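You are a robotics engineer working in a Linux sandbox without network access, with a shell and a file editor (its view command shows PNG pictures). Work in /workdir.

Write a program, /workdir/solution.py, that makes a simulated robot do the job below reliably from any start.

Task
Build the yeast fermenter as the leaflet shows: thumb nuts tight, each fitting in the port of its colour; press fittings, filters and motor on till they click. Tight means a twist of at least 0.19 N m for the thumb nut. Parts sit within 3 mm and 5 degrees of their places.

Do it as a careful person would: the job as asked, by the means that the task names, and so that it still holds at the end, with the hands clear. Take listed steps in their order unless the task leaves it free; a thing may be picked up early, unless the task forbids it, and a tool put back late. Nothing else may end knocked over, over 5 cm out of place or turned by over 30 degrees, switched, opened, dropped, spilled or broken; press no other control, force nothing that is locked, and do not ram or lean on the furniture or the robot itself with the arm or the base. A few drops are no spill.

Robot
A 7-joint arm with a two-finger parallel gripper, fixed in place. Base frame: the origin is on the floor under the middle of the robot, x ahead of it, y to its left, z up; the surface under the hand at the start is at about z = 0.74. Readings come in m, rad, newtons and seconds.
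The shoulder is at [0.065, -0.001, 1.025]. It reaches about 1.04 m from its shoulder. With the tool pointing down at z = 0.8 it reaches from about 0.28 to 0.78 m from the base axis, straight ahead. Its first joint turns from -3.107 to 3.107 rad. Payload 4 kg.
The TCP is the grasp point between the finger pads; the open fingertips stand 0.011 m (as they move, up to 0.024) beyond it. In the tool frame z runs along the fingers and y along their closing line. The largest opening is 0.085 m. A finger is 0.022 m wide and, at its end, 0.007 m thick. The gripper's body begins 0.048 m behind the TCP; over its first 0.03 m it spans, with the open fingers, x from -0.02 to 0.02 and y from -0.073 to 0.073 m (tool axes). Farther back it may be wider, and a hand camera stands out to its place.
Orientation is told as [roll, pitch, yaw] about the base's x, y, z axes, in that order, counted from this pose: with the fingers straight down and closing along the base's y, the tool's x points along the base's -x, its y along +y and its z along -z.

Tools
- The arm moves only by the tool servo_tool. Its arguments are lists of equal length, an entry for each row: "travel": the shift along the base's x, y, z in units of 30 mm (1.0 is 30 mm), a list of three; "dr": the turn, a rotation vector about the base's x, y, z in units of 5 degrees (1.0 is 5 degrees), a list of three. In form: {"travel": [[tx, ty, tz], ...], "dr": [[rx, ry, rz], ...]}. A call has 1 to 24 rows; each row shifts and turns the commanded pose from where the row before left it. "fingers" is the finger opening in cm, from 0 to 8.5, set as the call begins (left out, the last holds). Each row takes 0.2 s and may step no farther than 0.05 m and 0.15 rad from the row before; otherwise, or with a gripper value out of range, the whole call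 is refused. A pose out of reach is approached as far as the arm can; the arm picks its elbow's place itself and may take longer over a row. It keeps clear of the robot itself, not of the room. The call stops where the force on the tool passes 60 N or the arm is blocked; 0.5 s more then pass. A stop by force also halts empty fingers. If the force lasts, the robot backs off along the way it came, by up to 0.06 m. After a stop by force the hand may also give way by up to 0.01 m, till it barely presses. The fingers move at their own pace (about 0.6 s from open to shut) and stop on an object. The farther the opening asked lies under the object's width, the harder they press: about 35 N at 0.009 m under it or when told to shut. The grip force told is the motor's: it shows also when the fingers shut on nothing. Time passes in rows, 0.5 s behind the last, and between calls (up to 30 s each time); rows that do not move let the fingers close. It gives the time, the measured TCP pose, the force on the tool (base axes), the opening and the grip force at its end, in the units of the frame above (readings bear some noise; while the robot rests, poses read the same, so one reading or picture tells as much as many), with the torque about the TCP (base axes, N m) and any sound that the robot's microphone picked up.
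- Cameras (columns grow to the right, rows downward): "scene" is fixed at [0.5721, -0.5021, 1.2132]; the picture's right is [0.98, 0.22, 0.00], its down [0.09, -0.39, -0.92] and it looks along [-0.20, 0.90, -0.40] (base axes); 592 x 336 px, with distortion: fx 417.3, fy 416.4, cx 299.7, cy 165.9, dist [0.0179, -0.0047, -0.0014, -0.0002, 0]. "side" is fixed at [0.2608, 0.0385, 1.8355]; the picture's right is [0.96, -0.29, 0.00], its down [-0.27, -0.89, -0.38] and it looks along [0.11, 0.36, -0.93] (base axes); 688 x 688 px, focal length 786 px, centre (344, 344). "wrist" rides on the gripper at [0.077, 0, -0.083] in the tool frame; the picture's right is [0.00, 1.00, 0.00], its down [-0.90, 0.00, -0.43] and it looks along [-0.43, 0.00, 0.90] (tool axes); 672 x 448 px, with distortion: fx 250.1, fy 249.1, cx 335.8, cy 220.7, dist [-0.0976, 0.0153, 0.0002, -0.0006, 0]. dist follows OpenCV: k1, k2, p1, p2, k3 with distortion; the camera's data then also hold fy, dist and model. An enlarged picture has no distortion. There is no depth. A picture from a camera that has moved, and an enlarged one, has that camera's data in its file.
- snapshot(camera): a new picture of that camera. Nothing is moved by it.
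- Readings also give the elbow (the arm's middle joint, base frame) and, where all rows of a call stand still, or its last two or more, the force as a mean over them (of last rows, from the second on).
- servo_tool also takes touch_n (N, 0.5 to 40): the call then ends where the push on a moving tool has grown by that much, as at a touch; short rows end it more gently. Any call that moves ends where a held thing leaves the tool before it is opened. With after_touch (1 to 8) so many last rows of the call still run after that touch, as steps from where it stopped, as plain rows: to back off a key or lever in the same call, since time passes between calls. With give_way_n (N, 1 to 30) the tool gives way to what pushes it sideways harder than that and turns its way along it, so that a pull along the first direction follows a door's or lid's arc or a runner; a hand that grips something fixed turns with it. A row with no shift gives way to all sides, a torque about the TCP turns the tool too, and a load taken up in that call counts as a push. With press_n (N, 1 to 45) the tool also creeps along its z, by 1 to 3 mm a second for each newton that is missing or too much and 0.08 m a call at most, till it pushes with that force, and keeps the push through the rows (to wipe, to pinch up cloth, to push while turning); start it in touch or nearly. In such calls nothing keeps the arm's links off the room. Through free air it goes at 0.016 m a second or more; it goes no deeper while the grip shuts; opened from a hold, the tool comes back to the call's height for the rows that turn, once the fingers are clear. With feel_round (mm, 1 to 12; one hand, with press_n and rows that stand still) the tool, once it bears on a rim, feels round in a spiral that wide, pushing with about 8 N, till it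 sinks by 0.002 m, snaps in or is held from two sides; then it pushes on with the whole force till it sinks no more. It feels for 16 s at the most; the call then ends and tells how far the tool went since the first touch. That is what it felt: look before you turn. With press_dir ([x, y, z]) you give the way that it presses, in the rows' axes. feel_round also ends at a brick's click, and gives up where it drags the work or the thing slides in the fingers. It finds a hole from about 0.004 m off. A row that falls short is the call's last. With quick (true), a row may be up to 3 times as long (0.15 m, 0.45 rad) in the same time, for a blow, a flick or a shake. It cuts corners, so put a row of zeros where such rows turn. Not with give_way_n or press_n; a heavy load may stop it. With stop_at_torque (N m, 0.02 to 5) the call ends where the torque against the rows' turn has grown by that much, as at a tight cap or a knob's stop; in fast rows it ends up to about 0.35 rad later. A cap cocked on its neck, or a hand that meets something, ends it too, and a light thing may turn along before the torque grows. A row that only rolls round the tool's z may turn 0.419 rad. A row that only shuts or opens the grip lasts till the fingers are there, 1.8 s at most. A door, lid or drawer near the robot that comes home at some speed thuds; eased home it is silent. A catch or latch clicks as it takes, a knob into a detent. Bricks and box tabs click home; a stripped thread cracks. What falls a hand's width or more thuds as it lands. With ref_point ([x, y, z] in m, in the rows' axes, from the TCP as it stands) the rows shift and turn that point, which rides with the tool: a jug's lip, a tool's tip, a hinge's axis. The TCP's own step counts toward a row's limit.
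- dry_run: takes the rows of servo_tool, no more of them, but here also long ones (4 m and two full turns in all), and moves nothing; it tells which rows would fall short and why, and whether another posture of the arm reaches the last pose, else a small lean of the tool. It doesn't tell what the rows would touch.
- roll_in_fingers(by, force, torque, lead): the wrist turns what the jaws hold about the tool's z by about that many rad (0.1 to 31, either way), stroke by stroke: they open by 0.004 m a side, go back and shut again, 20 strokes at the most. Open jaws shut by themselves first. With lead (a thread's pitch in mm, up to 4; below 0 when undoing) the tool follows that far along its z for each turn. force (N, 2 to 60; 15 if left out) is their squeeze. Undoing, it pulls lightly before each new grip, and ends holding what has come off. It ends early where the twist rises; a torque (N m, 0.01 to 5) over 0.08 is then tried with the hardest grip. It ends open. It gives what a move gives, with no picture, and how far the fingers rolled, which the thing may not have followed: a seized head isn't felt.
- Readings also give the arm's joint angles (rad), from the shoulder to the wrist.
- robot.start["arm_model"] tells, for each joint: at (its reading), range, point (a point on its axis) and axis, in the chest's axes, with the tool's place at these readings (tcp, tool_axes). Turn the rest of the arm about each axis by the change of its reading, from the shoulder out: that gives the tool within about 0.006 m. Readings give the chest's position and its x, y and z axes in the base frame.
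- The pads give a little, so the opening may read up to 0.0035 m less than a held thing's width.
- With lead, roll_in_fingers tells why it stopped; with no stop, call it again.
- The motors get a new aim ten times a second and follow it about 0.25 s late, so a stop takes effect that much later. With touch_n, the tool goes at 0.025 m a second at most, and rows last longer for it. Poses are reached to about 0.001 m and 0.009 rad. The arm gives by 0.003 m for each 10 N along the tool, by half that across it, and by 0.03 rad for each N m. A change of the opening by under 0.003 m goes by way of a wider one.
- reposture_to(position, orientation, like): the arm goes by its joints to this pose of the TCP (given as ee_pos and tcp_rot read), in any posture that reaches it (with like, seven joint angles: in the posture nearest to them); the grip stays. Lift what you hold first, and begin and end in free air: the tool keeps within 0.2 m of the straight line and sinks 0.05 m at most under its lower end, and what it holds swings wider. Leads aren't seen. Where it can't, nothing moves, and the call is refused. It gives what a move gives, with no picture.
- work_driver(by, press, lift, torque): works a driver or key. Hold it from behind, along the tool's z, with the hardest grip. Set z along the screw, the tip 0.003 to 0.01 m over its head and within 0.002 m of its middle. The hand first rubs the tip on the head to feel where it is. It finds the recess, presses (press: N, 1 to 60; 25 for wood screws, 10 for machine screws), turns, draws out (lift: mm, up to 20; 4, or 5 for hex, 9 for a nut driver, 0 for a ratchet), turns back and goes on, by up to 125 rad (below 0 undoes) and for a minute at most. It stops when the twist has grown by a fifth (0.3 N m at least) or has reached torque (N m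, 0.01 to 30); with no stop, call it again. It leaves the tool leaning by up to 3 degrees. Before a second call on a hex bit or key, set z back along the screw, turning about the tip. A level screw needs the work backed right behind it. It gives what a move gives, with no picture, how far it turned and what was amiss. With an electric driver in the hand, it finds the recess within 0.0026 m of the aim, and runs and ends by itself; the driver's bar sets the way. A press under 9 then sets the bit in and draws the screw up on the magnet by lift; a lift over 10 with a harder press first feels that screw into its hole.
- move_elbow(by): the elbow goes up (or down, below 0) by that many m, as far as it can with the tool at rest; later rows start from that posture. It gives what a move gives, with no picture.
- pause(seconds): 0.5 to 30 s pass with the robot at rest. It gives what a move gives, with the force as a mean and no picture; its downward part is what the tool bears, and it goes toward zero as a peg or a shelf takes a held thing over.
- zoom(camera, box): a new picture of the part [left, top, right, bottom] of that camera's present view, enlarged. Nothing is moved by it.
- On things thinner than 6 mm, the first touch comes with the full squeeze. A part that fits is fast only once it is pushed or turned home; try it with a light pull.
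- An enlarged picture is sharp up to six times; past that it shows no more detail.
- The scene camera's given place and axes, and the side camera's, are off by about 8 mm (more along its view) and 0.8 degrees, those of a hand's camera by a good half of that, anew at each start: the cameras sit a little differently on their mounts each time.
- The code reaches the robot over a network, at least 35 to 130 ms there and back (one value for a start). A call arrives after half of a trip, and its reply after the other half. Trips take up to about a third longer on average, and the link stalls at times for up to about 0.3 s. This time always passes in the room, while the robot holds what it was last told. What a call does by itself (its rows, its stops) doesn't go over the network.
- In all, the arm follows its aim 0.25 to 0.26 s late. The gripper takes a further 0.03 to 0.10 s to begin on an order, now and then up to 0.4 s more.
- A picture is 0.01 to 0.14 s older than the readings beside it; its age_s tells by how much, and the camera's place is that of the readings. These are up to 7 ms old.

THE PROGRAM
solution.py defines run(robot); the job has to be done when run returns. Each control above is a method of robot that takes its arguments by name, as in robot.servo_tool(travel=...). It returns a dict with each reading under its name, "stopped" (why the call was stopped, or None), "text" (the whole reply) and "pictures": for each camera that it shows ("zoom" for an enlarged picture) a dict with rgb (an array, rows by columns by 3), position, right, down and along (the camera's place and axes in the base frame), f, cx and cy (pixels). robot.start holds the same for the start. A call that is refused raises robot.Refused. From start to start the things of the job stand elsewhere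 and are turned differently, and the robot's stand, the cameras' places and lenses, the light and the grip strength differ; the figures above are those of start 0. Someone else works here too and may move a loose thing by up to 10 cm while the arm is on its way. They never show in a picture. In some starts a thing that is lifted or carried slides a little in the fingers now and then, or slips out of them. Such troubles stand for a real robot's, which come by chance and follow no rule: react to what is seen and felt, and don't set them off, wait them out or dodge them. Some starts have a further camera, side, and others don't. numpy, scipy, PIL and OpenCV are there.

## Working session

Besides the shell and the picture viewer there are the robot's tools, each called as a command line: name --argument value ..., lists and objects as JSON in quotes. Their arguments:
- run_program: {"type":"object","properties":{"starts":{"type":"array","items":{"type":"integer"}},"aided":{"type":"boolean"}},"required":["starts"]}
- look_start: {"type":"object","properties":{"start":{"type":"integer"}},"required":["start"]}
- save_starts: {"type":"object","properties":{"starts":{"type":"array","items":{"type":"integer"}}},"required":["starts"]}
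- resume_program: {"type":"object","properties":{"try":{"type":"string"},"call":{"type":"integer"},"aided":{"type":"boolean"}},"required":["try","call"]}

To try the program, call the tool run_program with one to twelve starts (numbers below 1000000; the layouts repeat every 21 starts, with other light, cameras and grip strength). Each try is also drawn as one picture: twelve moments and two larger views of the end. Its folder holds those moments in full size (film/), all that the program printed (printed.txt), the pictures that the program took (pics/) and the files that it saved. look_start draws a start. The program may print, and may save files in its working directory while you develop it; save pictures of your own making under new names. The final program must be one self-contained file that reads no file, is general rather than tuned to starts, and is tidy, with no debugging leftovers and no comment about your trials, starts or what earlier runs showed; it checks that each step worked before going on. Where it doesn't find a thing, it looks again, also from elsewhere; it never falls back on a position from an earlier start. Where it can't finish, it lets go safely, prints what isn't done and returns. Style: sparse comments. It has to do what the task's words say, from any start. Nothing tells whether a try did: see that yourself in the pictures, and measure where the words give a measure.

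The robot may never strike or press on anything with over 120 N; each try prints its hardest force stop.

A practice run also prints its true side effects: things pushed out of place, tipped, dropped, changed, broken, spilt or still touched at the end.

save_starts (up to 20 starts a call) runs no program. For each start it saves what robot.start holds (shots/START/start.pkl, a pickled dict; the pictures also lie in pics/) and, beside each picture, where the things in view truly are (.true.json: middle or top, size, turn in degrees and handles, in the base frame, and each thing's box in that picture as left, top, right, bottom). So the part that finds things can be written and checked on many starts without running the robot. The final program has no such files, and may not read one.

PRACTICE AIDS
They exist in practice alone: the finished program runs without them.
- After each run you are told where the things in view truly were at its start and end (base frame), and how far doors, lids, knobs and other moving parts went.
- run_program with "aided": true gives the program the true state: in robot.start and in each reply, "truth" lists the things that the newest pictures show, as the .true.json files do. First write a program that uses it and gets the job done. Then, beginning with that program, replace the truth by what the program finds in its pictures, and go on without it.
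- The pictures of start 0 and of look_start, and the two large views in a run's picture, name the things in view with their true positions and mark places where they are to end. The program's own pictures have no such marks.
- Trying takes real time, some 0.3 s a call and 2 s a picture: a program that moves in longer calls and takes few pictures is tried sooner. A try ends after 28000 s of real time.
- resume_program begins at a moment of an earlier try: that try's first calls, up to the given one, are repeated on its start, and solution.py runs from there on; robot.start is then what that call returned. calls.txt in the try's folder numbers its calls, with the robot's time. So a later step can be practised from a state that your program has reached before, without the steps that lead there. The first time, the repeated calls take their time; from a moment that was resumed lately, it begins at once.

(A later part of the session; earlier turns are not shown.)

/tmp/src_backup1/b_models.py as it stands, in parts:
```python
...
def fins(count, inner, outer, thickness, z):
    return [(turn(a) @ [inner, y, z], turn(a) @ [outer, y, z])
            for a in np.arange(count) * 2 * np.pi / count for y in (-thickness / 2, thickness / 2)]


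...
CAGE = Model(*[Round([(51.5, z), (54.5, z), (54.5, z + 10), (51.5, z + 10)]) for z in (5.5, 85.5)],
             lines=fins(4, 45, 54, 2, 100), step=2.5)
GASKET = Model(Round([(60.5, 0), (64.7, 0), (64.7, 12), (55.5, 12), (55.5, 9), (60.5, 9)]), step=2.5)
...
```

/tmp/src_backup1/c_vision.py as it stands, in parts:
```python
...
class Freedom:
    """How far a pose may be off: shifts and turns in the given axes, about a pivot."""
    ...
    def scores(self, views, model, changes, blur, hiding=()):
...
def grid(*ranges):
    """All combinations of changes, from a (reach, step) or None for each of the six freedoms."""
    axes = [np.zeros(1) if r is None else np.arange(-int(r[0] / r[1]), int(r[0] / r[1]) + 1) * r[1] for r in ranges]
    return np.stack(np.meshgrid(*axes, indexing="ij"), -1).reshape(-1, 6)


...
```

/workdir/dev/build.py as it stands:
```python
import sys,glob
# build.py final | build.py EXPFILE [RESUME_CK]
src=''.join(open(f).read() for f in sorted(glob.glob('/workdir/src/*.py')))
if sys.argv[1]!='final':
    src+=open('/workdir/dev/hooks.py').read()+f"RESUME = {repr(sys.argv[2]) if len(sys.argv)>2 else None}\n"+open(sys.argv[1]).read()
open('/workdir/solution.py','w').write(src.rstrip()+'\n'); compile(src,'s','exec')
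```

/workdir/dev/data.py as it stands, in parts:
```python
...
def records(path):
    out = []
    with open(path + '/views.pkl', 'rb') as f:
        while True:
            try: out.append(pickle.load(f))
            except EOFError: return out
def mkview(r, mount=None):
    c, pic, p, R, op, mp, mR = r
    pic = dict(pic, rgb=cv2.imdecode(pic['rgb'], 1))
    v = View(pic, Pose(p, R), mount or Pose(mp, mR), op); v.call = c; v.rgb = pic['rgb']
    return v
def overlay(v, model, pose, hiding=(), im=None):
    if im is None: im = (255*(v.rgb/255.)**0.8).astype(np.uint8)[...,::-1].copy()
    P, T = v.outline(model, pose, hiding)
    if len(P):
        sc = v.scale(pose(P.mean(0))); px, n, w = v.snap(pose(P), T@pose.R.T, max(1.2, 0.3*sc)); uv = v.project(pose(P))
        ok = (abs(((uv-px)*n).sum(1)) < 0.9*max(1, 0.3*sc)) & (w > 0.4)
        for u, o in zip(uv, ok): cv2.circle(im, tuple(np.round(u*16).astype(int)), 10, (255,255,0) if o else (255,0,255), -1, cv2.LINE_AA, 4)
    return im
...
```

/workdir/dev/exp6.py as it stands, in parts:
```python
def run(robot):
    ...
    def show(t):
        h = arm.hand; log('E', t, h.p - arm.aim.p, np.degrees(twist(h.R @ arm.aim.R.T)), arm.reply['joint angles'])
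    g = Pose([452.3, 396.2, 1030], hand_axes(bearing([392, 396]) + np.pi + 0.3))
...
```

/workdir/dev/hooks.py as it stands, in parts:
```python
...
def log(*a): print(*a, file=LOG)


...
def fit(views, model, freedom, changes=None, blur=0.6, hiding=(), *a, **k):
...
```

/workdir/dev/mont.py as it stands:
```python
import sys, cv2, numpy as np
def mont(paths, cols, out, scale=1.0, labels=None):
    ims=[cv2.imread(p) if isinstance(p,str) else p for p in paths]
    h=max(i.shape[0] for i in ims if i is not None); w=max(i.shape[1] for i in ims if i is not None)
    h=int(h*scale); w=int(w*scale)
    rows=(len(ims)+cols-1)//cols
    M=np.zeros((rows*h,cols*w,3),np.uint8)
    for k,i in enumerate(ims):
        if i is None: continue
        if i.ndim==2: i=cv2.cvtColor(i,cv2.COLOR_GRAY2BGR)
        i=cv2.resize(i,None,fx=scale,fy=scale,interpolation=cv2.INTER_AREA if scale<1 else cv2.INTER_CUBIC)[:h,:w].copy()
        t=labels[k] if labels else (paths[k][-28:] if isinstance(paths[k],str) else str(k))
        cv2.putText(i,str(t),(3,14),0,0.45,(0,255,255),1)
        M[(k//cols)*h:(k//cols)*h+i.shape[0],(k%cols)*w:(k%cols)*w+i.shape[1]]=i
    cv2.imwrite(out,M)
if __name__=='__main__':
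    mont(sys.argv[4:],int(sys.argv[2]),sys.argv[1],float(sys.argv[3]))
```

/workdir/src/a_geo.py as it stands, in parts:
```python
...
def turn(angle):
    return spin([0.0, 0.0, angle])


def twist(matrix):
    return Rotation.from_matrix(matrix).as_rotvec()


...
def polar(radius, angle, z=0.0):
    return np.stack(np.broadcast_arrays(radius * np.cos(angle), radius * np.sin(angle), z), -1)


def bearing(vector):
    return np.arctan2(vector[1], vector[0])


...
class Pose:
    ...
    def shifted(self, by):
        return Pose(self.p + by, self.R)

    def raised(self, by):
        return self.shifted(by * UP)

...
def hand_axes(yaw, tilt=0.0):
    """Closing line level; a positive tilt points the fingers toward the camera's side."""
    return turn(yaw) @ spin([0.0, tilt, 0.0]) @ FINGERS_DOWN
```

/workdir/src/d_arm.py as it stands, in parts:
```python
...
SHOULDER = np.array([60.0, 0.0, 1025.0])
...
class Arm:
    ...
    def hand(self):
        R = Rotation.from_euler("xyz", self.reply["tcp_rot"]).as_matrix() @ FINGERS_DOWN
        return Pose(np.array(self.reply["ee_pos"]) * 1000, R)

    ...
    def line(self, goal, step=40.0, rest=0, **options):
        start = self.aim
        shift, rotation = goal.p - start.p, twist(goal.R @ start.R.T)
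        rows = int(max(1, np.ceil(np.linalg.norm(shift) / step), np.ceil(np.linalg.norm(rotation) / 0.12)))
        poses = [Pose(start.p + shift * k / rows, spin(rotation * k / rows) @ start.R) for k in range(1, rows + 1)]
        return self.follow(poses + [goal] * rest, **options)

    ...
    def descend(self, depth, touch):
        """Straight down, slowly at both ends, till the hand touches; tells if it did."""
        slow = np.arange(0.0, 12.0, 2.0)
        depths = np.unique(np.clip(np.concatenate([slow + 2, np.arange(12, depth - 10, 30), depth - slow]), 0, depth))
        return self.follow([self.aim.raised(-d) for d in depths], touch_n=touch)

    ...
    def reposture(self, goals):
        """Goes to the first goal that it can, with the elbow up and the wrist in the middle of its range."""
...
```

```bash
cd /workdir && cat > dev/L.sh <<'E'
#!/bin/bash
# L.sh RUN FROM TO : log lines between two call numbers
awk -v a=$2 -v b=$3 '{ if (match($0,/#[0-9]+ /)) n=substr($0,RSTART+1,RLENGTH-2)+0; if (n>=a && n<=b) print }' /workdir/runs/$1/log.txt | grep -v "examine" | sed -e 's/stopped in row \([0-9]*\): the force on the tool changed by as much.*commanded pos/TOUCH\1/' -e 's/ t=[0-9]*\/[0-9]*//' -e "s/[{}']//g" -e 's/, /,/g' | cut -c1-${4:-190}
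E
chmod +x dev/L.sh; dev/L.sh 016_start6 1 4; dev/L.sh 016_start6 116 158; dev/L.sh 016_start6 203 224
```

```text
  #1 REFUSED reposture_to it found no way there; nothing moved
TROUBLE reposture_to was refused: it found no way there; nothing moved
  #2 repos0  p=[62.7,475.0,1136.9] F=[-0.2,-0.3,0.3] T=[0.02,0.05,0.04] w=85.5/0 j3,7=0.0,0.0  
  #3 servo5 fingers: 8.5 p=[63.3,435.9,1138.0] F=[0.23,-0.13,0.05] T=[0.03,-0.02,0.02] w=85.5/0 j3,7=-0.1,-0.0  
 find base (True,(array([337.45,438.05,740.  ]),-45))
  #116 servo7  p=[345.8,428.2,936.2] F=[0.0,-0.22,-0.22] T=[0.0,0.03,0.01] w=47.9/24 j3,7=-0.3,0.7  
  fit@117 measure_held IMPELLER 0.91 at=[345.57 430.11 912.39] d=[ 0.01 -0.   -0.05] r=[-0.02  0.14  0.01] err=[-0.38  1.16  2.39] ttilt=1
  #118 servo3  p=[345.9,427.5,931.8] F=[0.05,0.24,-0.46] T=[0.0,0.01,0.01] w=47.9/24 j3,7=-0.3,0.7  
  #119 servo3  p=[347.9,428.7,931.5] F=[0.07,0.06,-0.14] T=[0.01,0.0,-0.05] w=47.9/24 j3,7=-0.3,0.7  
  #120 servo13 touch_n: 10 p=[348.8,430.5,872.1] F=[-0.1,0.4,0.1] T=[-0.01,0.03,0.01] w=47.9/24 j3,7=-0.3,0.7 stopped in row 13: the force on the tool changed by as much as was asked; the co
  #121 servo7  p=[347.8,430.1,936.6] F=[-0.29,-0.41,-0.03] T=[0.02,0.01,-0.02] w=47.9/24 j3,7=-0.3,0.7  
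  fit@122 measure_held IMPELLER 0.91 at=[347.6  431.95 912.84] d=[-0.03 -0.    0.06] r=[-0.01  0.01  0.  ] err=[-0.36  1.02  1.84] ttilt=1
  #123 servo3  p=[344.6,429.8,931.4] F=[-0.24,0.44,-0.99] T=[0.0,0.0,0.0] w=47.9/24 j3,7=-0.3,0.7  
  #124 servo3  p=[346.1,430.1,931.0] F=[-0.1,0.0,-0.11] T=[0.02,-0.01,0.01] w=47.9/24 j3,7=-0.3,0.7  
  #125 servo13 touch_n: 10 p=[348.3,430.8,872.0] F=[-0.8,-0.3,8.7] T=[0.05,0.12,0.0] w=47.9/24 j3,7=-0.3,0.7  
  #126 servo7  p=[347.7,429.2,931.0] F=[-0.14,-0.15,-0.2] T=[0.01,-0.04,0.03] w=47.9/24 j3,7=-0.3,0.7  
  fit@127 measure_held IMPELLER 0.90 at=[347.72 431.12 907.29] d=[-0.03 -0.    0.05] r=[-0.02  0.03  0.  ] err=[-0.3   1.18  2.29] ttilt=1
  #128 servo3  p=[345.8,427.7,931.2] F=[-0.1,0.09,-0.54] T=[0.04,-0.04,-0.01] w=47.9/24 j3,7=-0.3,0.7  
  #129 servo13 touch_n: 10 p=[346.5,429.1,872.0] F=[0.2,0.5,-0.3] T=[0.0,-0.03,-0.04] w=47.9/24 j3,7=-0.3,0.7 stopped in row 13: the force on the tool changed by as much as was asked; the co
  #130 servo7  p=[344.3,430.4,934.4] F=[0.0,-0.01,-0.14] T=[-0.02,-0.03,0.0] w=47.9/24 j3,7=-0.3,0.7  
  fit@131 measure_held IMPELLER 0.87 at=[344.14 432.49 910.65] d=[ 0.03 -0.02 -0.05] r=[ 0.05  0.09 -0.01] err=[0.16 0.48 2.65] ttilt=1
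  #132 servo3  p=[345.5,431.0,929.7] F=[0.11,-0.13,-0.47] T=[-0.01,0.0,0.0] w=47.9/23 j3,7=-0.3,0.7  
  #133 servo3  p=[348.5,431.0,930.3] F=[0.06,0.01,-0.33] T=[-0.01,0.02,0.0] w=47.9/24 j3,7=-0.3,0.7  
  #134 servo3  p=[347.4,429.8,929.9] F=[-0.17,0.21,-0.45] T=[-0.01,-0.02,-0.04] w=47.9/24 j3,7=-0.3,0.7  
  #135 servo3  p=[346.4,430.5,929.9] F=[-0.09,0.08,-0.53] T=[-0.01,-0.01,-0.02] w=47.9/24 j3,7=-0.3,0.7  
  #136 servo3  p=[347.3,430.6,930.8] F=[0.4,-0.03,-0.49] T=[0.01,-0.02,0.0] w=47.9/23 j3,7=-0.3,0.7  
  #137 servo13 touch_n: 10 p=[348.7,431.6,871.9] F=[-0.1,-0.3,0.9] T=[-0.03,0.03,-0.02] w=47.9/24 j3,7=-0.3,0.7 stopped in row 13: the force on the tool changed by as much as was asked; the 
  #138 servo7  p=[348.3,429.6,935.5] F=[-0.07,-0.21,-0.21] T=[0.02,-0.01,0.01] w=47.9/24 j3,7=-0.4,0.7  
  fit@139 measure_held IMPELLER 0.89 at=[348.   431.57 911.77] d=[-0.02  0.01  0.03] r=[ 0.   -0.08 -0.01] err=[0.06 0.6  1.77] ttilt=1
  #140 servo3  p=[344.6,427.7,930.2] F=[0.16,-0.09,-0.33] T=[0.03,0.04,0.0] w=47.9/23 j3,7=-0.4,0.7  
  #141 servo3  p=[343.5,429.4,931.3] F=[-0.23,0.13,-0.5] T=[-0.06,0.0,-0.02] w=47.9/24 j3,7=-0.4,0.6  
  #142 servo3  p=[344.4,429.7,931.1] F=[0.26,0.17,-0.17] T=[-0.04,0.0,0.01] w=47.9/24 j3,7=-0.4,0.6  
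  #143 servo3  p=[344.5,428.5,930.8] F=[-0.36,-0.05,-0.13] T=[0.0,-0.02,-0.01] w=47.9/23 j3,7=-0.4,0.7  
  #144 servo13 touch_n: 10 p=[346.1,429.8,872.1] F=[-0.5,-0.1,0.3] T=[0.03,0.02,0.0] w=47.9/24 j3,7=-0.3,0.7 stopped in row 13: the force on the tool changed by as much as was asked; the com
  #145 servo7  p=[343.0,428.4,936.4] F=[-0.1,0.17,-0.22] T=[0.0,0.03,-0.03] w=47.9/24 j3,7=-0.4,0.6  
  fit@146 measure_held IMPELLER 0.88 at=[342.93 430.5  912.69] d=[-0.03 -0.01  0.01] r=[-0.02  0.23  0.05] err=[-0.07  1.48  2.69] ttilt=1
  #147 servo3  p=[348.9,427.6,931.7] F=[0.1,0.1,-0.79] T=[0.03,-0.04,0.0] w=47.9/23 j3,7=-0.4,0.7  
  #148 servo3  p=[347.2,427.4,931.4] F=[0.22,-0.19,-0.03] T=[-0.01,-0.02,0.02] w=47.9/24 j3,7=-0.4,0.7  
  #149 servo13 touch_n: 10 p=[347.7,428.0,871.9] F=[-1.7,3.5,0.9] T=[0.06,0.05,0.0] w=47.9/23 j3,7=-0.4,0.7 stopped in row 13: the force on the tool changed by as much as was asked; the comm
  #150 servo7  p=[349.5,428.6,934.8] F=[-0.14,0.03,-0.21] T=[0.02,0.02,-0.02] w=47.9/23 j3,7=-0.4,0.7  
  fit@151 measure_held IMPELLER 0.88 at=[349.33 430.84 911.16] d=[-0.28 -0.    0.08] r=[-0.04  1.63  0.1 ] err=[0.36 0.66 2.16] ttilt=1
TROUBLE the upper impeller does not go down
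  #152 servo3  p=[347.6,427.0,985.1] F=[0.7,0.1,-0.5] T=[-0.02,0.03,0.01] w=47.9/24 j3,7=-0.4,0.6  
 choose roll=0.6 tilt=15 room=16.5 reach=217
  #153 servo6  p=[347.3,428.1,941.8] F=[-0.14,0.36,-0.26] T=[-0.04,-0.02,0.02] w=47.9/24 j3,7=-0.4,0.6  
  fit@154 measure_held IMPELLER 0.88 at=[347.21 429.68 918.05] d=[ 0.02 -0.01 -0.06] r=[-0.06  0.03 -0.  ] err=[0.22 0.69 2.05] ttilt=1
  #155 servo3  p=[347.2,428.1,930.2] F=[0.18,0.32,-0.76] T=[-0.01,-0.01,0.0] w=47.9/24 j3,7=-0.4,0.6  
  #156 servo3  p=[346.9,429.7,930.5] F=[0.38,-0.02,-0.74] T=[0.03,-0.01,0.02] w=47.9/24 j3,7=-0.4,0.6  
  #157 servo13 touch_n: 10 p=[347.0,430.4,872.1] F=[-1.0,-0.3,0.1] T=[0.01,0.03,0.0] w=47.9/23 j3,7=-0.3,0.6 stopped in row 13: the force on the tool changed by as much as was asked; the com
  #158 servo7  p=[345.9,429.1,934.2] F=[-0.21,-0.1,-0.19] T=[-0.03,0.04,-0.01] w=47.9/24 j3,7=-0.4,0.6  
  fit@159 measure_held IMPELLER 0.89 at=[345.89 430.6  910.45] d=[0.01 0.   0.01] r=[-0.03  0.01 -0.02] err=[-0.11  1.63  2.45] ttilt=1
  #203 servo12 touch_n: 5 p=[387.9,390.7,878.6] F=[-0.2,0.1,-2.0] T=[-0.07,-0.17,0.03] w=4.6/22 j3,7=-0.1,-0.1 stopped in row 12: the force on the tool changed by as much as was asked; the c
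 insert -0.4 miss=[0.18 0.61] lean=0.1
  #204 servo1 fingers: 2.0 p=[387.2,390.7,879.0] F=[0.12,0.27,-0.65] T=[0.02,-0.03,0.01] w=20.2/0 j3,7=-0.1,-0.2  
  #205 servo6  p=[385.4,391.3,933.4] F=[0.26,0.06,0.18] T=[0.0,-0.02,-0.03] w=20.2/0 j3,7=-0.1,-0.1  
  fit@206 measure GLASS 0.60 at=[347.08 431.43 762.55] d=[0.67 0.36 0.25] r=[0. 0. 0.] err=[ 0.08 -0.57  0.55] ttilt=0
  fit@207 measure GLASS 0.59 at=[347.03 431.41 762.38] d=[0.61 0.33 0.08] r=[0. 0. 0.] err=[ 0.03 -0.59  0.38] ttilt=0
== 207 cage
 choose cage roll=0.6 tilt=10 room=30.0 reach=23
  #208 servo20 fingers: 2.1 p=[94.6,737.0,893.3] F=[-0.41,0.31,0.08] T=[0.0,-0.01,-0.01] w=20.8/0 j3,7=-0.4,0.5  
  fit@209 measure CAGE 0.73 at=[140.56 765.43 739.58] d=[ 0.24 -0.05 -0.42] r=[0.   0.   2.32] err=[ 0.56 -0.57 -0.42] ttilt=0
  #210 servo11 touch_n: 8 p=[96.2,735.9,883.8] F=[0.0,0.8,-0.3] T=[0.01,-0.03,0.02] w=20.8/0 j3,7=-0.4,0.5  
  #211 servo3  p=[97.2,733.4,868.7] F=[-0.35,-0.09,-0.59] T=[0.0,0.01,0.0] w=20.8/0 j3,7=-0.4,0.6  
  #212 servo9 touch_n: 8 p=[99.1,733.1,851.2] F=[0.2,0.8,-0.1] T=[-0.01,0.03,-0.07] w=20.8/0 j3,7=-0.4,0.6  
  #213 servo1 fingers: 0.0 p=[99.6,733.0,850.2] F=[0.13,-0.28,-0.17] T=[0.0,0.03,-0.02] w=7.1/24 j3,7=-0.4,0.6  
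  #214 servo1 fingers: 2.1 p=[99.6,733.0,850.2] F=[0.1,-0.01,0.26] T=[-0.04,0.02,0.04] w=21.6/0 j3,7=-0.4,0.6  
TROUBLE the fingers missed the cage
  #215 servo3  p=[99.6,731.5,900.2] F=[1.0,-0.2,-2.0] T=[0.01,0.01,-0.01] w=21.6/0 j3,7=-0.4,0.6  
 choose cage roll=0.6 tilt=10 room=30.0 reach=23
  #216 servo5 fingers: 2.1 p=[99.0,732.7,895.4] F=[0.28,-0.21,-0.33] T=[0.01,0.02,0.02] w=21.6/0 j3,7=-0.4,0.6  
  fit@217 measure CAGE 0.70 at=[138.9  764.43 739.54] d=[-1.65 -1.01 -0.04] r=[ 0.    0.   -1.05] err=[-0.1  -0.57 -0.46] ttilt=0
  #218 servo11 touch_n: 8 p=[97.5,733.7,883.9] F=[0.5,-1.1,-0.4] T=[0.0,0.01,0.02] w=21.6/0 j3,7=-0.4,0.6  
  #219 servo3  p=[96.1,732.9,867.5] F=[-0.16,0.29,-0.36] T=[0.03,0.0,0.03] w=21.6/0 j3,7=-0.4,0.6  
  #220 servo9 touch_n: 8 p=[95.7,732.8,852.0] F=[0.2,1.2,-0.4] T=[0.01,-0.01,0.0] w=21.6/0 j3,7=-0.4,0.6  
  #221 servo1 fingers: 0.0 p=[95.7,732.7,852.0] F=[0.21,-0.4,0.14] T=[-0.04,0.06,-0.03] w=6.8/24 j3,7=-0.4,0.6  
  #222 servo1 fingers: 2.1 p=[95.6,732.7,852.0] F=[0.1,0.05,0.4] T=[0.0,0.0,0.0] w=21.7/0 j3,7=-0.4,0.6  
TROUBLE the fingers missed the cage
  #223 servo3  p=[95.0,733.3,901.7] F=[0.3,-0.7,-0.1] T=[0.01,-0.02,-0.03] w=21.7/0 j3,7=-0.4,0.6  
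 choose cage roll=0.6 tilt=10 room=30.0 reach=24
  #224 servo5 fingers: 2.1 p=[94.9,733.8,894.8] F=[0.07,0.25,-0.11] T=[-0.02,-0.01,0.01] w=21.7/0 j3,7=-0.4,0.6  
  fit@225 measure CAGE 0.71 at=[136.14 762.44 739.55] d=[-2.77 -1.98  0.01] r=[ 0.    0.   -2.39] err=[ 0.14  0.44 -0.45] ttilt=0
```

```bash
cd /workdir && cat dev/exp6.py | head -30; cat > dev/exp10.py <<'E'
def run(robot):
    arm = Arm(robot); out = []
    az = bearing(arm.hand.p - SHOULDER)
    goal = Pose(SHOULDER * [1, 1, 0] + polar(480, az, 1080), hand_axes(az + np.pi + 0.1))
    arm.reposture([goal, goal.shifted(polar(40, az)), goal.shifted(polar(20, az + 1))])
    arm.line(arm.aim.raised(-30), rest=3)
    def rec(tag):
        out.append((tag, arm.aim.p, twist(arm.hand.R @ arm.aim.R.T), arm.hand.p, arm.reply['joint angles'], arm.reply['time_s']))
    def go(tag, d, **k):
        g = arm.aim.shifted(np.array(d, float)); arm.line(g, **k); rec(tag)
    rec('0')
    for _ in range(6): go('still', [0, 0, 0])
    for _ in range(5): go('up', [0, 0, 10], rest=2); go('down', [0, 0, -10], rest=2)
    for ax in np.eye(3)[:2]:
        for sg in (1, -1):
            for _ in range(10): go('step', sg * 0.35 * ax, rest=1)
    for _ in range(12): go('d2', [0, 0, -2])
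    for _ in range(4):
        go('up', [0, 0, 20], rest=2); arm.descend(20, 8); rec('desc')
    pickle.dump((az, out), open('out.pkl', 'wb'))
E
python3 dev/build.py dev/exp10.py
```

```text
def run(robot):
    robot = Spy(robot)
    job, tag = restore(robot, RESUME); arm = job.arm
    def show(t):
        h = arm.hand; log('E', t, h.p - arm.aim.p, np.degrees(twist(h.R @ arm.aim.R.T)), arm.reply['joint angles'])
    g = Pose([452.3, 396.2, 1030], hand_axes(bearing([392, 396]) + np.pi + 0.3))
    arm.line(g); show('go')
    for _ in range(3): arm.wait(3); show('wait')
    for dz in (-5, -5, -5, -10, -20, -40, 40, 5, -5, -2, -2):
        arm.line(arm.aim.raised(dz)); show(f'z{dz}')
    arm.wait(5); show('wait')
    for d in ([1,0,0],)*4 + ([-1,0,0],)*4 + ([0,.5,0],)*4 + ([0,-.5,0],)*4:
        arm.line(arm.aim.shifted(d)); show(f'{d}')
    arm.line(arm.aim.raised(60)); show('up')
    for dz in (-5, -10, -20, -30):
        arm.line(arm.aim.raised(dz), touch_n=6); show(f'touch z{dz}')
    arm.line(arm.aim.raised(65)); show('up')
    for dz in (-5, -10, -20, -30):
        arm.line(arm.aim.raised(dz), step=3, give_way_n=2); show(f'give z{dz}')
    arm.line(arm.aim.raised(65)); show('up')
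    for k in range(3):
        arm.follow([arm.aim] * 4, press_n=4, press_dir=[0, 0, -1]); show('press')
```

run_program --starts '[6]'

```text
start 6: the program ran to its end; ended at 89 s after 78 calls; force stops 0; side effects: none; picture: runs/017_start6/film.png
truly, at the start (base frame, m): stirrer shaft middle [0.43, 0.286, 0.811], turned -47.0 degrees; impeller middle [0.305, 0.266, 0.755], turned -54.0 degrees; impeller middle [0.351, 0.201, 0.755], turned -54.0 degrees; spacer sleeve middle [0.386, 0.152, 0.762], turned -54.0 degrees; glass cylinder middle [0.222, 0.641, 0.8], turned 55.0 degrees; baffle cage middle [0.14, 0.766, 0.79], turned 43.0 degrees; rim gasket middle [-0.016, 0.609, 0.746], turned 135.0 degrees; head plate middle [0.119, 0.503, 0.754], turned -39.0 degrees; thumb nut middle [0.092, 0.359, 0.748], turned -86.0 degrees; thumb nut middle [0.231, 0.318, 0.748], turned 151.0 degrees; thumb nut middle [0.193, 0.368, 0.748], turned 83.0 degrees; acidity probe middle [0.632, 0.392, 0.829], turned -76.0 degrees; oxygen probe middle [0.644, 0.343, 0.829], turned -76.0 degrees; temperature probe middle [0.656, 0.295, 0.829], turned -76.0 degrees; sparger tube middle [0.669, 0.246, 0.829], turned -76.0 degrees; condenser middle [0.467, 0.245, 0.792], turned -47.0 degrees
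truly, at the end (base frame, m): stirrer shaft middle [0.43, 0.286, 0.811], turned -47.0 degrees; impeller middle [0.305, 0.266, 0.755], turned -54.0 degrees; impeller middle [0.351, 0.201, 0.755], turned -54.0 degrees; spacer sleeve middle [0.386, 0.152, 0.762], turned -54.0 degrees; glass cylinder middle [0.222, 0.641, 0.8], turned 55.0 degrees; baffle cage middle [0.14, 0.766, 0.79], turned 43.0 degrees; rim gasket middle [-0.016, 0.609, 0.746], turned 135.0 degrees; head plate middle [0.119, 0.503, 0.754], turned -39.0 degrees; thumb nut middle [0.092, 0.359, 0.748], turned -86.0 degrees; thumb nut middle [0.231, 0.318, 0.748], turned 151.0 degrees; thumb nut middle [0.193, 0.368, 0.748], turned 83.0 degrees; acidity probe middle [0.632, 0.392, 0.829], turned -76.0 degrees; oxygen probe middle [0.644, 0.343, 0.829], turned -76.0 degrees; temperature probe middle [0.656, 0.295, 0.829], turned -76.0 degrees; sparger tube middle [0.669, 0.246, 0.829], turned -76.0 degrees; condenser middle [0.467, 0.245, 0.792], turned -47.0 degrees
```

View /workdir/runs/016_start6/fit_209_CAGE.jpg

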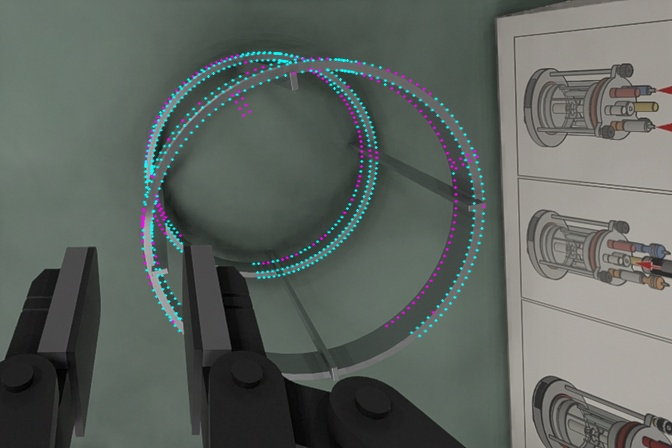

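```bash
cd /workdir && python3 - <<'E'
import pickle,numpy as np
np.set_printoptions(precision=2,suppress=True,linewidth=200)
az,out=pickle.load(open('runs/017_start6/out.pkl','rb'))
a0=out[0][1]; q0=np.array(out[0][4]); print(a0,q0)
for t,a,w,p,q,tm in out:
    print(f'{t:5s} aim',' '.join(f'{x:6.2f}' for x in a-a0),'| err',' '.join(f'{x:5.1f}' for x in p-a),'|',' '.join(f'{x:4.1f}' for x in np.degrees(w)),'|',' '.join(f'{x:3.0f}' for x in (np.array(q)-q0)*1000))
E
```

```text
[  62.9  479.8 1049.4] [ 1.55  0.42 -0.02  1.31  0.01  1.41  0.1 ]
0     aim   0.00   0.00   0.00 | err  -0.5   0.7   0.1 |  0.1  0.0 -0.0 |   0   0   0   0   0   0   0
still aim   0.00   0.00   0.00 | err  -0.4   0.7   0.2 |  0.1  0.0 -0.0 |   0   0   0   0   0   0   0
still aim   0.00   0.00   0.00 | err  -0.4   0.7   0.2 |  0.1  0.0 -0.0 |   0   0   0   0   0   0   0
still aim   0.00   0.00   0.00 | err  -0.5   0.7   0.2 |  0.1  0.0 -0.0 |   0   0   0   0   0   0   0
still aim   0.00   0.00   0.00 | err  -0.5   0.7   0.2 |  0.1  0.0 -0.0 |   0   0   0   0   0   0   0
still aim   0.00   0.00   0.00 | err  -0.4   0.7   0.2 |  0.1  0.0 -0.0 |   0   0   0   0   0   0   0
still aim   0.00   0.00   0.00 | err  -0.4   0.7   0.2 |  0.1  0.0 -0.0 |   0   0   0   0   0   0   0
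up    aim   0.00   0.00  10.00 | err   0.4   1.6   0.0 |  0.1  0.0 -0.0 |  -2  -2   0 -29   0  31   2
down  aim   0.00   0.00   0.00 | err   0.4   1.6   1.1 |  0.1  0.0 -0.0 |  -3   2  -2  -5   0   5   2
up    aim   0.00   0.00  10.00 | err   0.4   0.9   0.4 |  0.1  0.0 -0.0 |  -3  -4  -3 -27   2  31   0
down  aim   0.00   0.00   0.00 | err   0.3   1.0  -0.5 |  0.1  0.0 -0.0 |  -5   2  -5   0   2   0   0
up    aim   0.00   0.00  10.00 | err   0.2   1.8  -0.1 |  0.1  0.0 -0.0 |  -5   0  -7 -29   3  31  -1
down  aim   0.00   0.00   0.00 | err  -0.5   0.9  -0.6 |  0.1  0.0 -0.0 |  -5   2 -10   0   3   0  -3
up    aim   0.00   0.00  10.00 | err   0.6   0.3  -1.5 |  0.1  0.0 -0.0 |  -9  -4 -10 -20   3  24  -1
down  aim   0.00   0.00   0.00 | err   1.4   1.6  -0.2 |  0.1  0.0 -0.0 | -10   2 -12  -3   5   2   0
up    aim   0.00   0.00  10.00 | err   1.5   1.2   0.4 |  0.1  0.0 -0.0 | -12  -2 -14 -29   5  31   0
down  aim   0.00   0.00   0.00 | err   1.5   1.1  -0.4 |  0.1  0.0 -0.0 | -14   2 -16  -1   7   0  -1
step  aim   0.35   0.00   0.00 | err   1.2   1.1  -0.3 |  0.1  0.0 -0.0 | -14   2 -16  -1   7   0  -1
step  aim   0.70   0.00   0.00 | err   0.8   1.1  -0.4 |  0.1  0.0 -0.0 | -14   2 -16  -1   7   0  -1
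step  aim   1.05   0.00   0.00 | err   0.5   0.3   0.7 |  0.1  0.0 -0.0 | -14   0 -16  -1   7   2  -1
step  aim   1.40   0.00   0.00 | err   1.3   0.8   0.4 |  0.1  0.0 -0.0 | -16   0 -16  -1   7   2   0
step  aim   1.75   0.00   0.00 | err   1.0   0.7   0.4 |  0.1  0.0 -0.0 | -16   0 -16  -1   7   2   0
step  aim   2.10   0.00   0.00 | err   0.5   0.7   0.4 |  0.1  0.0 -0.0 | -16   0 -16  -1   7   2   0
step  aim   2.45   0.00   0.00 | err   0.2  -0.4   0.9 |  0.1  0.0 -0.0 | -16  -2 -16   2   7   2   2
step  aim   2.80   0.00   0.00 | err  -0.2  -0.4   0.8 |  0.1  0.0 -0.0 | -16  -2 -16   2   7   2   2
step  aim   3.15   0.00   0.00 | err  -0.5  -0.4   0.8 |  0.1  0.0 -0.0 | -16  -2 -16   2   7   2   2
step  aim   3.50   0.00   0.00 | err  -0.7  -0.4   1.7 |  0.1  0.0 -0.0 | -16  -2 -16   0   7   3   2
step  aim   3.15   0.00   0.00 | err  -0.2  -0.4   0.6 |  0.1  0.0 -0.0 | -16  -2 -16   2   7   2   2
step  aim   2.80   0.00   0.00 | err   0.1  -0.4   0.7 |  0.1  0.0 -0.0 | -16  -2 -16   2   7   2   2
step  aim   2.45   0.00   0.00 | err   0.3  -0.2   1.8 |  0.1  0.0 -0.0 | -17  -2 -16  -1   7   3   2
step  aim   2.10   0.00   0.00 | err  -0.3  -0.5   0.7 |  0.1  0.0 -0.0 | -16  -2 -17   2   7   2  -1
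step  aim   1.75   0.00   0.00 | err   0.0  -0.5   0.7 |  0.1  0.0 -0.0 | -16  -2 -17   2   7   2  -1
step  aim   1.40   0.00   0.00 | err   0.4  -0.5   0.7 |  0.1  0.0 -0.0 | -16  -2 -17   2   7   2  -1
step  aim   1.05   0.00   0.00 | err  -0.2  -0.7   0.5 |  0.1  0.0 -0.0 | -14  -2 -17   4   7   2  -3
step  aim   0.70   0.00   0.00 | err   0.2  -0.7   0.6 |  0.1  0.0 -0.0 | -14  -2 -17   2   7   2  -3
step  aim   0.35   0.00   0.00 | err  -0.8   0.2  -0.4 |  0.1  0.0 -0.0 | -10   0 -17   2   7   0  -6
step  aim  -0.00   0.00   0.00 | err  -0.4   0.1  -0.3 |  0.1  0.0 -0.0 | -10   0 -17   2   7   0  -5
step  aim  -0.00   0.35   0.00 | err  -0.1  -0.2   1.0 |  0.1  0.0 -0.0 | -12   0 -17   0   7   2  -5
step  aim  -0.00   0.70   0.00 | err   0.0  -0.5   1.0 |  0.1  0.0 -0.0 | -12   0 -17   0   7   2  -5
step  aim  -0.00   1.05   0.00 | err  -0.5   0.1   0.5 |  0.1  0.0 -0.0 | -10   2 -17  -5   7   3  -6
step  aim  -0.00   1.40   0.00 | err  -0.8   0.9   0.7 |  0.1  0.0 -0.0 | -10   5 -17  -8   7   5  -6
step  aim  -0.00   1.75   0.00 | err   0.5   1.6   0.6 |  0.1  0.0 -0.0 | -12   7 -17 -12   7   7  -5
step  aim  -0.00   2.10   0.00 | err   0.1   1.1  -0.3 |  0.1  0.0 -0.0 | -12   7 -19  -8   7   3  -5
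step  aim  -0.00   2.45   0.00 | err   0.1   0.7  -0.2 |  0.1  0.0 -0.0 | -12   7 -19  -8   7   3  -5
step  aim  -0.00   2.80   0.00 | err  -0.9   1.3  -0.3 |  0.1  0.0 -0.0 | -10  10 -19 -12   9   3  -6
step  aim  -0.00   3.15   0.00 | err  -0.8   1.4   0.2 |  0.0  0.0  0.0 | -10  10 -19 -15   9   7  -6
step  aim  -0.00   3.50   0.00 | err  -0.7   1.1   0.8 |  0.1  0.0 -0.0 | -10  10 -19 -15   9   7  -6
step  aim  -0.00   3.15   0.00 | err   0.3   0.5   0.4 |  0.1  0.0 -0.0 | -12   9 -19 -13   9   5  -5
step  aim  -0.00   2.80   0.00 | err  -0.7  -0.2   0.5 |  0.1  0.0 -0.0 | -10   5 -19  -8   9   5  -6
step  aim  -0.00   2.45   0.00 | err  -0.6   0.2   0.5 |  0.1  0.0 -0.0 | -12   5 -19  -8   9   5  -6
step  aim  -0.00   2.10   0.00 | err  -0.6   1.5   0.4 |  0.1  0.0 -0.0 | -10   9 -19 -12   9   5  -6
step  aim  -0.00   1.75   0.00 | err  -0.6   1.7   0.5 |  0.1  0.0 -0.0 | -10   9 -19 -12   9   5  -6
step  aim  -0.00   1.40   0.00 | err  -0.3   1.0   0.7 |  0.1  0.0 -0.0 | -12   5 -19  -8   9   5  -6
step  aim  -0.00   1.05   0.00 | err  -0.2   0.5  -0.4 |  0.1  0.0 -0.0 | -12   3 -21  -3   9   0  -6
step  aim  -0.00   0.70   0.00 | err  -0.2   0.9  -0.4 |  0.1  0.0 -0.0 | -12   3 -19  -3   9   0  -6
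step  aim  -0.00   0.35   0.00 | err   1.0   0.6  -0.3 |  0.1  0.0 -0.0 | -16   2 -19   0   9   0  -3
step  aim  -0.00   0.00   0.00 | err   0.9   1.0  -0.3 |  0.1  0.0 -0.0 | -16   2 -19   0   9   0  -3
d2    aim  -0.00   0.00  -2.00 | err  -0.6   1.4  -0.3 |  0.0  0.0  0.0 | -12   3 -21   4   9  -5  -6
d2    aim  -0.00   0.00  -4.00 | err   0.8   1.3   0.9 |  0.1  0.0 -0.0 | -16   3 -21   6   9  -9  -5
d2    aim  -0.00   0.00  -6.00 | err   0.7   0.2   0.6 |  0.0  0.0  0.0 | -16   2 -21  16   9 -16  -5
d2    aim  -0.00   0.00  -8.00 | err   0.8   0.2   0.7 |  0.0  0.0  0.0 | -16   3 -21  21   9 -21  -5
d2    aim  -0.00   0.00 -10.00 | err   0.7   0.1   0.5 |  0.1  0.0 -0.0 | -16   3 -23  27   9 -28  -5
d2    aim  -0.00   0.00 -12.00 | err  -0.4  -0.1   1.1 |  0.1  0.0 -0.0 | -14   3 -23  30   9 -33  -8
d2    aim  -0.00   0.00 -14.00 | err  -0.4   0.3   0.6 |  0.1  0.0 -0.0 | -14   5 -23  35  10 -40  -8
d2    aim  -0.00   0.00 -16.00 | err  -0.5   0.3   0.6 |  0.0  0.0  0.0 | -14   7 -23  41  10 -45  -8
d2    aim  -0.00   0.00 -18.00 | err  -0.5   0.0   1.6 |  0.1  0.0 -0.0 | -16   7 -24  44  10 -49  -8
d2    aim  -0.00   0.00 -20.00 | err  -0.3   0.0   1.2 |  0.0  0.0  0.0 | -16   9 -24  49  10 -56  -8
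d2    aim  -0.00   0.00 -22.00 | err   0.7   0.5   0.4 |  0.0  0.0  0.0 | -17  10 -24  55  10 -63  -6
d2    aim  -0.00   0.00 -24.00 | err  -0.4   0.3   1.6 |  0.1  0.0 -0.0 | -16  10 -24  58  10 -66  -8
up    aim  -0.00   0.00  -4.00 | err   1.1  -0.7   1.1 |  0.1  0.0 -0.0 | -21   0 -28  13  10 -11  -6
desc  aim  -0.00   0.00 -24.00 | err   0.2   0.1   0.7 |  0.0  0.0  0.0 | -21  12 -31  60  14 -70 -10
up    aim  -0.00   0.00  -4.00 | err   0.1   0.9   0.2 |  0.1  0.0 -0.0 | -23   3 -35   9  14 -11 -10
desc  aim  -0.00   0.00 -24.00 | err   0.2   0.0   0.2 |  0.0  0.0  0.0 | -24  12 -38  60  16 -70 -12
up    aim  -0.00   0.00  -4.00 | err  -0.5  -0.2   0.2 |  0.1  0.0 -0.0 | -24   2 -40  13  17 -12 -15
desc  aim  -0.00   0.00 -24.00 | err   0.5   0.0   0.7 |  0.0  0.0  0.0 | -30  12 -44  60  19 -68 -13
up    aim  -0.00   0.00  -4.00 | err  -1.0  -1.0   1.2 |  0.1  0.0 -0.0 | -28  -2 -47  14  19 -11 -17
desc  aim  -0.00   0.00 -24.00 | err   1.5   0.5   1.4 |  0.1  0.0 -0.0 | -12  10 -14  58   5 -68  -1
```

```bash
cd /workdir && python3 - <<'E'
import pickle
for t in pickle.load(open('runs/016_start6/truth.pkl','rb'))[:3]: print(t)
E
python3 dev/mont.py dev/m1.png 2 1 runs/016_start6/fit_117_IMPELLER.jpg $(ls runs/016_start6/fit_*IMPELLER.jpg | sed -n '4p'); ls runs/016_start6/fit_*IMP* | head -8; grep "IMPELLER" runs/016_start6/log.txt | head -8 | cut -c1-170
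```

```text
{'name': 'stirrer shaft', 'centre': [0.43, 0.286, 0.811], 'size': [0.014, 0.014, 0.135], 'yaw': -47.0, 'tilt': 0, 'foot_top_z': [0.744, 0.879]}
{'name': 'impeller', 'centre': [0.305, 0.266, 0.755], 'size': [0.048, 0.042, 0.014], 'yaw': -54.0, 'tilt': 0, 'foot_top_z': [0.748, 0.762]}
{'name': 'impeller', 'centre': [0.351, 0.201, 0.755], 'size': [0.048, 0.042, 0.014], 'yaw': -54.0, 'tilt': 0, 'foot_top_z': [0.748, 0.762]}
runs/016_start6/fit_065_IMPELLER.jpg
runs/016_start6/fit_073_IMPELLER.jpg
runs/016_start6/fit_080_IMPELLER.jpg
runs/016_start6/fit_098_IMPELLER.jpg
runs/016_start6/fit_105_IMPELLER.jpg
runs/016_start6/fit_111_IMPELLER.jpg
runs/016_start6/fit_117_IMPELLER.jpg
runs/016_start6/fit_122_IMPELLER.jpg
  fit@65 measure IMPELLER 0.80 at=[350.94 201.29 748.37] d=[-0.36  0.48  0.37] r=[0.   0.   0.03] err=[-0.06  0.29  0.37] ttilt=0
  fit@73 measure_held IMPELLER 0.82 at=[347.11 429.98 920.6 ] d=[-0.06 -0.24  0.32] r=[ 0.04  0.32 -0.18] err=[ 0.09 -0.05  0.6 ] ttilt=1
  fit@80 measure IMPELLER 0.82 at=[347.07 432.25 807.02] d=[0.65 1.18 3.52] r=[-0.    0.    0.33] err=[1.07 1.25 3.02] ttilt=0
  fit@98 measure IMPELLER 0.84 at=[304.53 266.7  749.29] d=[-0.05  0.95  1.29] r=[ 0.    0.   -0.01] err=[-0.47  0.7   1.29] ttilt=0
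  fit@105 measure_held IMPELLER 0.90 at=[345.59 433.94 918.38] d=[-0.84 -0.13  1.09] r=[-0.05  0.76  0.23] err=[-0.38  0.84  2.38] ttilt=1
  fit@111 measure_held IMPELLER 0.90 at=[346.03 430.57 912.04] d=[ 0.01  0.01 -0.  ] r=[-0.04 -0.14 -0.07] err=[0.06 0.62 2.04] ttilt=1
  fit@117 measure_held IMPELLER 0.91 at=[345.57 430.11 912.39] d=[ 0.01 -0.   -0.05] r=[-0.02  0.14  0.01] err=[-0.38  1.16  2.39] ttilt=1
  fit@122 measure_held IMPELLER 0.91 at=[347.6  431.95 912.84] d=[-0.03 -0.    0.06] r=[-0.01  0.01  0.  ] err=[-0.36  1.02  1.84] ttilt=1
```

View /workdir/dev/m1.png

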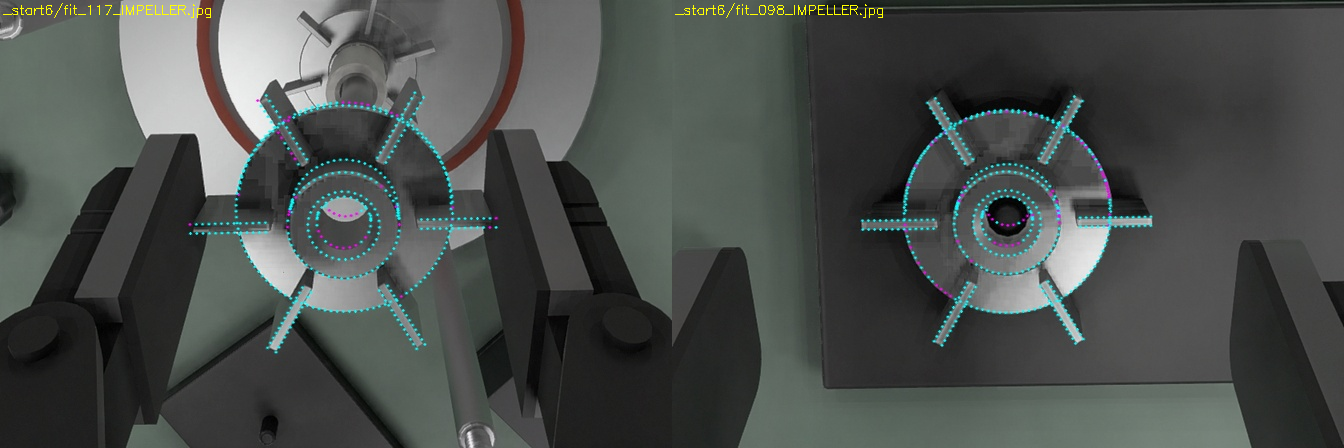

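```bash
cd /workdir && python3 - <<'E'
def edit(p,*pairs):
    s=open(p).read()
    for a,b in zip(pairs[::2],pairs[1::2]):
        assert s.count(a)==1,(s.count(a),a)
        s=s.replace(a,b)
    open(p,'w').write(s)
open('dev/ed.py','w').write('''def edit(p,*pairs):
    s=open('/workdir/'+p).read()
    for a,b in zip(pairs[::2],pairs[1::2]):
        assert s.count(a)==1,(s.count(a),a)
        s=s.replace(a,b)
    open('/workdir/'+p,'w').write(s)
''')
edit('src/b_models.py','lines=fins(4, 45, 54, 2, 100), step=2.5)','lines=fins(4, 45, 54, 2, 100) + [(turn(a) @ [r, 0, 100], turn(a) @ [r, 0, 0])\n                                              for a in np.arange(4) * np.pi / 2 for r in (45, 54)], step=2.5)')
E
cat > /tmp/t.py <<'E'
exec(open('/workdir/dev/data.py').read())
F=pickle.load(open('runs/016_start6/fits.pkl','rb')); R={r[0]:r for r in records('runs/016_start6')}
ims=[]
for f in F:
    if f['model']=='CAGE' and f['who']=='measure':
        v=mkview(R[f['views'][0][0]]); pose=Pose(*f['pose'])
        fr=Freedom(pose,[3,3,0,0,0,1]); ch=grid(None,None,None,None,None,(0.8,0.02))
        sc=fr.scores([v],CAGE,ch,0.8); p,sh=fit([v],CAGE,fr,ch,0.8)
        t=[t for t in f['truth'] if 'cage' in t['name']][0]
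        print(np.round(sc[::3]),round(sh,2),np.degrees(p.yaw)%90,t['yaw']%90)
        ims.append(overlay(v,CAGE,p))
cv2.imwrite('dev/m1.png',cv2.resize(ims[0],None,fx=1.6,fy=1.6))
E
python3 /tmp/t.py
```

```text
[ 19.  57. 102. 127. 167. 206. 251. 279. 348. 339. 337. 339. 337. 353. 359. 346. 335. 306. 288. 255. 227. 175. 150. 107.  82.  29.  -5.] 0.61 61.008063744740156 43.0
[  9.  39. 111. 149. 174. 206. 260. 309. 349. 370. 374. 373. 354. 359. 362. 335. 324. 312. 276. 253. 237. 192. 149. 116.  92.  31. -28.] 0.64 46.110558817422195 43.0
[  4.  55.  94. 147. 163. 213. 253. 290. 303. 378. 376. 388. 341. 352. 346. 346. 313. 306. 276. 261. 222. 184. 140. 125.  82.  36. -15.] 0.64 42.335570324001885 42.0
[  6.  47. 101. 139. 179. 203. 246. 290. 341. 361. 355. 350. 355. 345. 359. 344. 335. 304. 273. 247. 223. 184. 156. 124.  68.  30.   1.] 0.65 39.5890538898792 40.0
[ 20.  53.  95. 140. 170. 217. 253. 324. 339. 333. 328. 329. 336. 359. 339. 325. 314. 291. 278. 255. 217. 182. 148. 123.  77.  43.  -7.] 0.65 39.58126778258874 40.0
```

View /workdir/dev/m1.png

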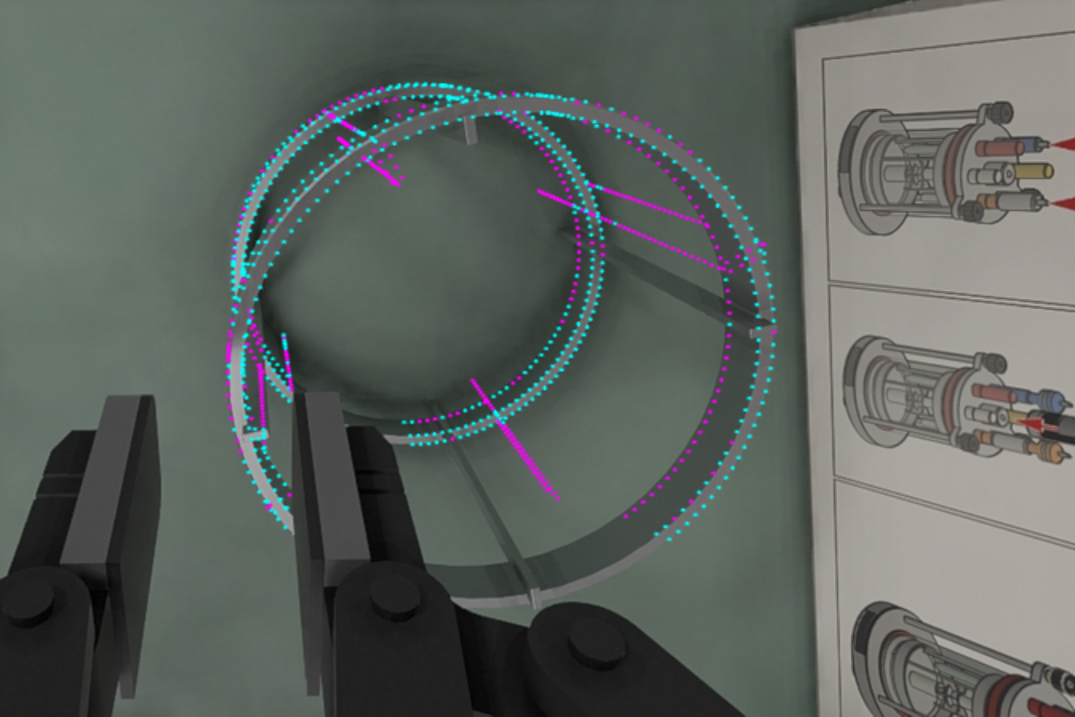

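```bash
cd /workdir && cat > /tmp/t.py <<'E'
exec(open('/workdir/dev/data.py').read())
F=pickle.load(open('runs/016_start6/fits.pkl','rb')); R={r[0]:r for r in records('runs/016_start6')}
f=[f for f in F if f['model']=='CAGE' and f['who']=='measure'][0]
v=mkview(R[f['views'][0][0]]); pose=Pose(f['pose'][0],turn(np.radians(43)))
a=(255*(v.rgb/255.)**0.8).astype(np.uint8)[...,::-1][30:400,110:510]; b=overlay(v,CAGE,pose)[30:400,110:510]
cv2.imwrite('dev/m1.png',cv2.resize(np.hstack([a,b]),None,fx=1.7,fy=1.7,interpolation=cv2.INTER_CUBIC))
E
python3 /tmp/t.py
```

```text
(no output)
```

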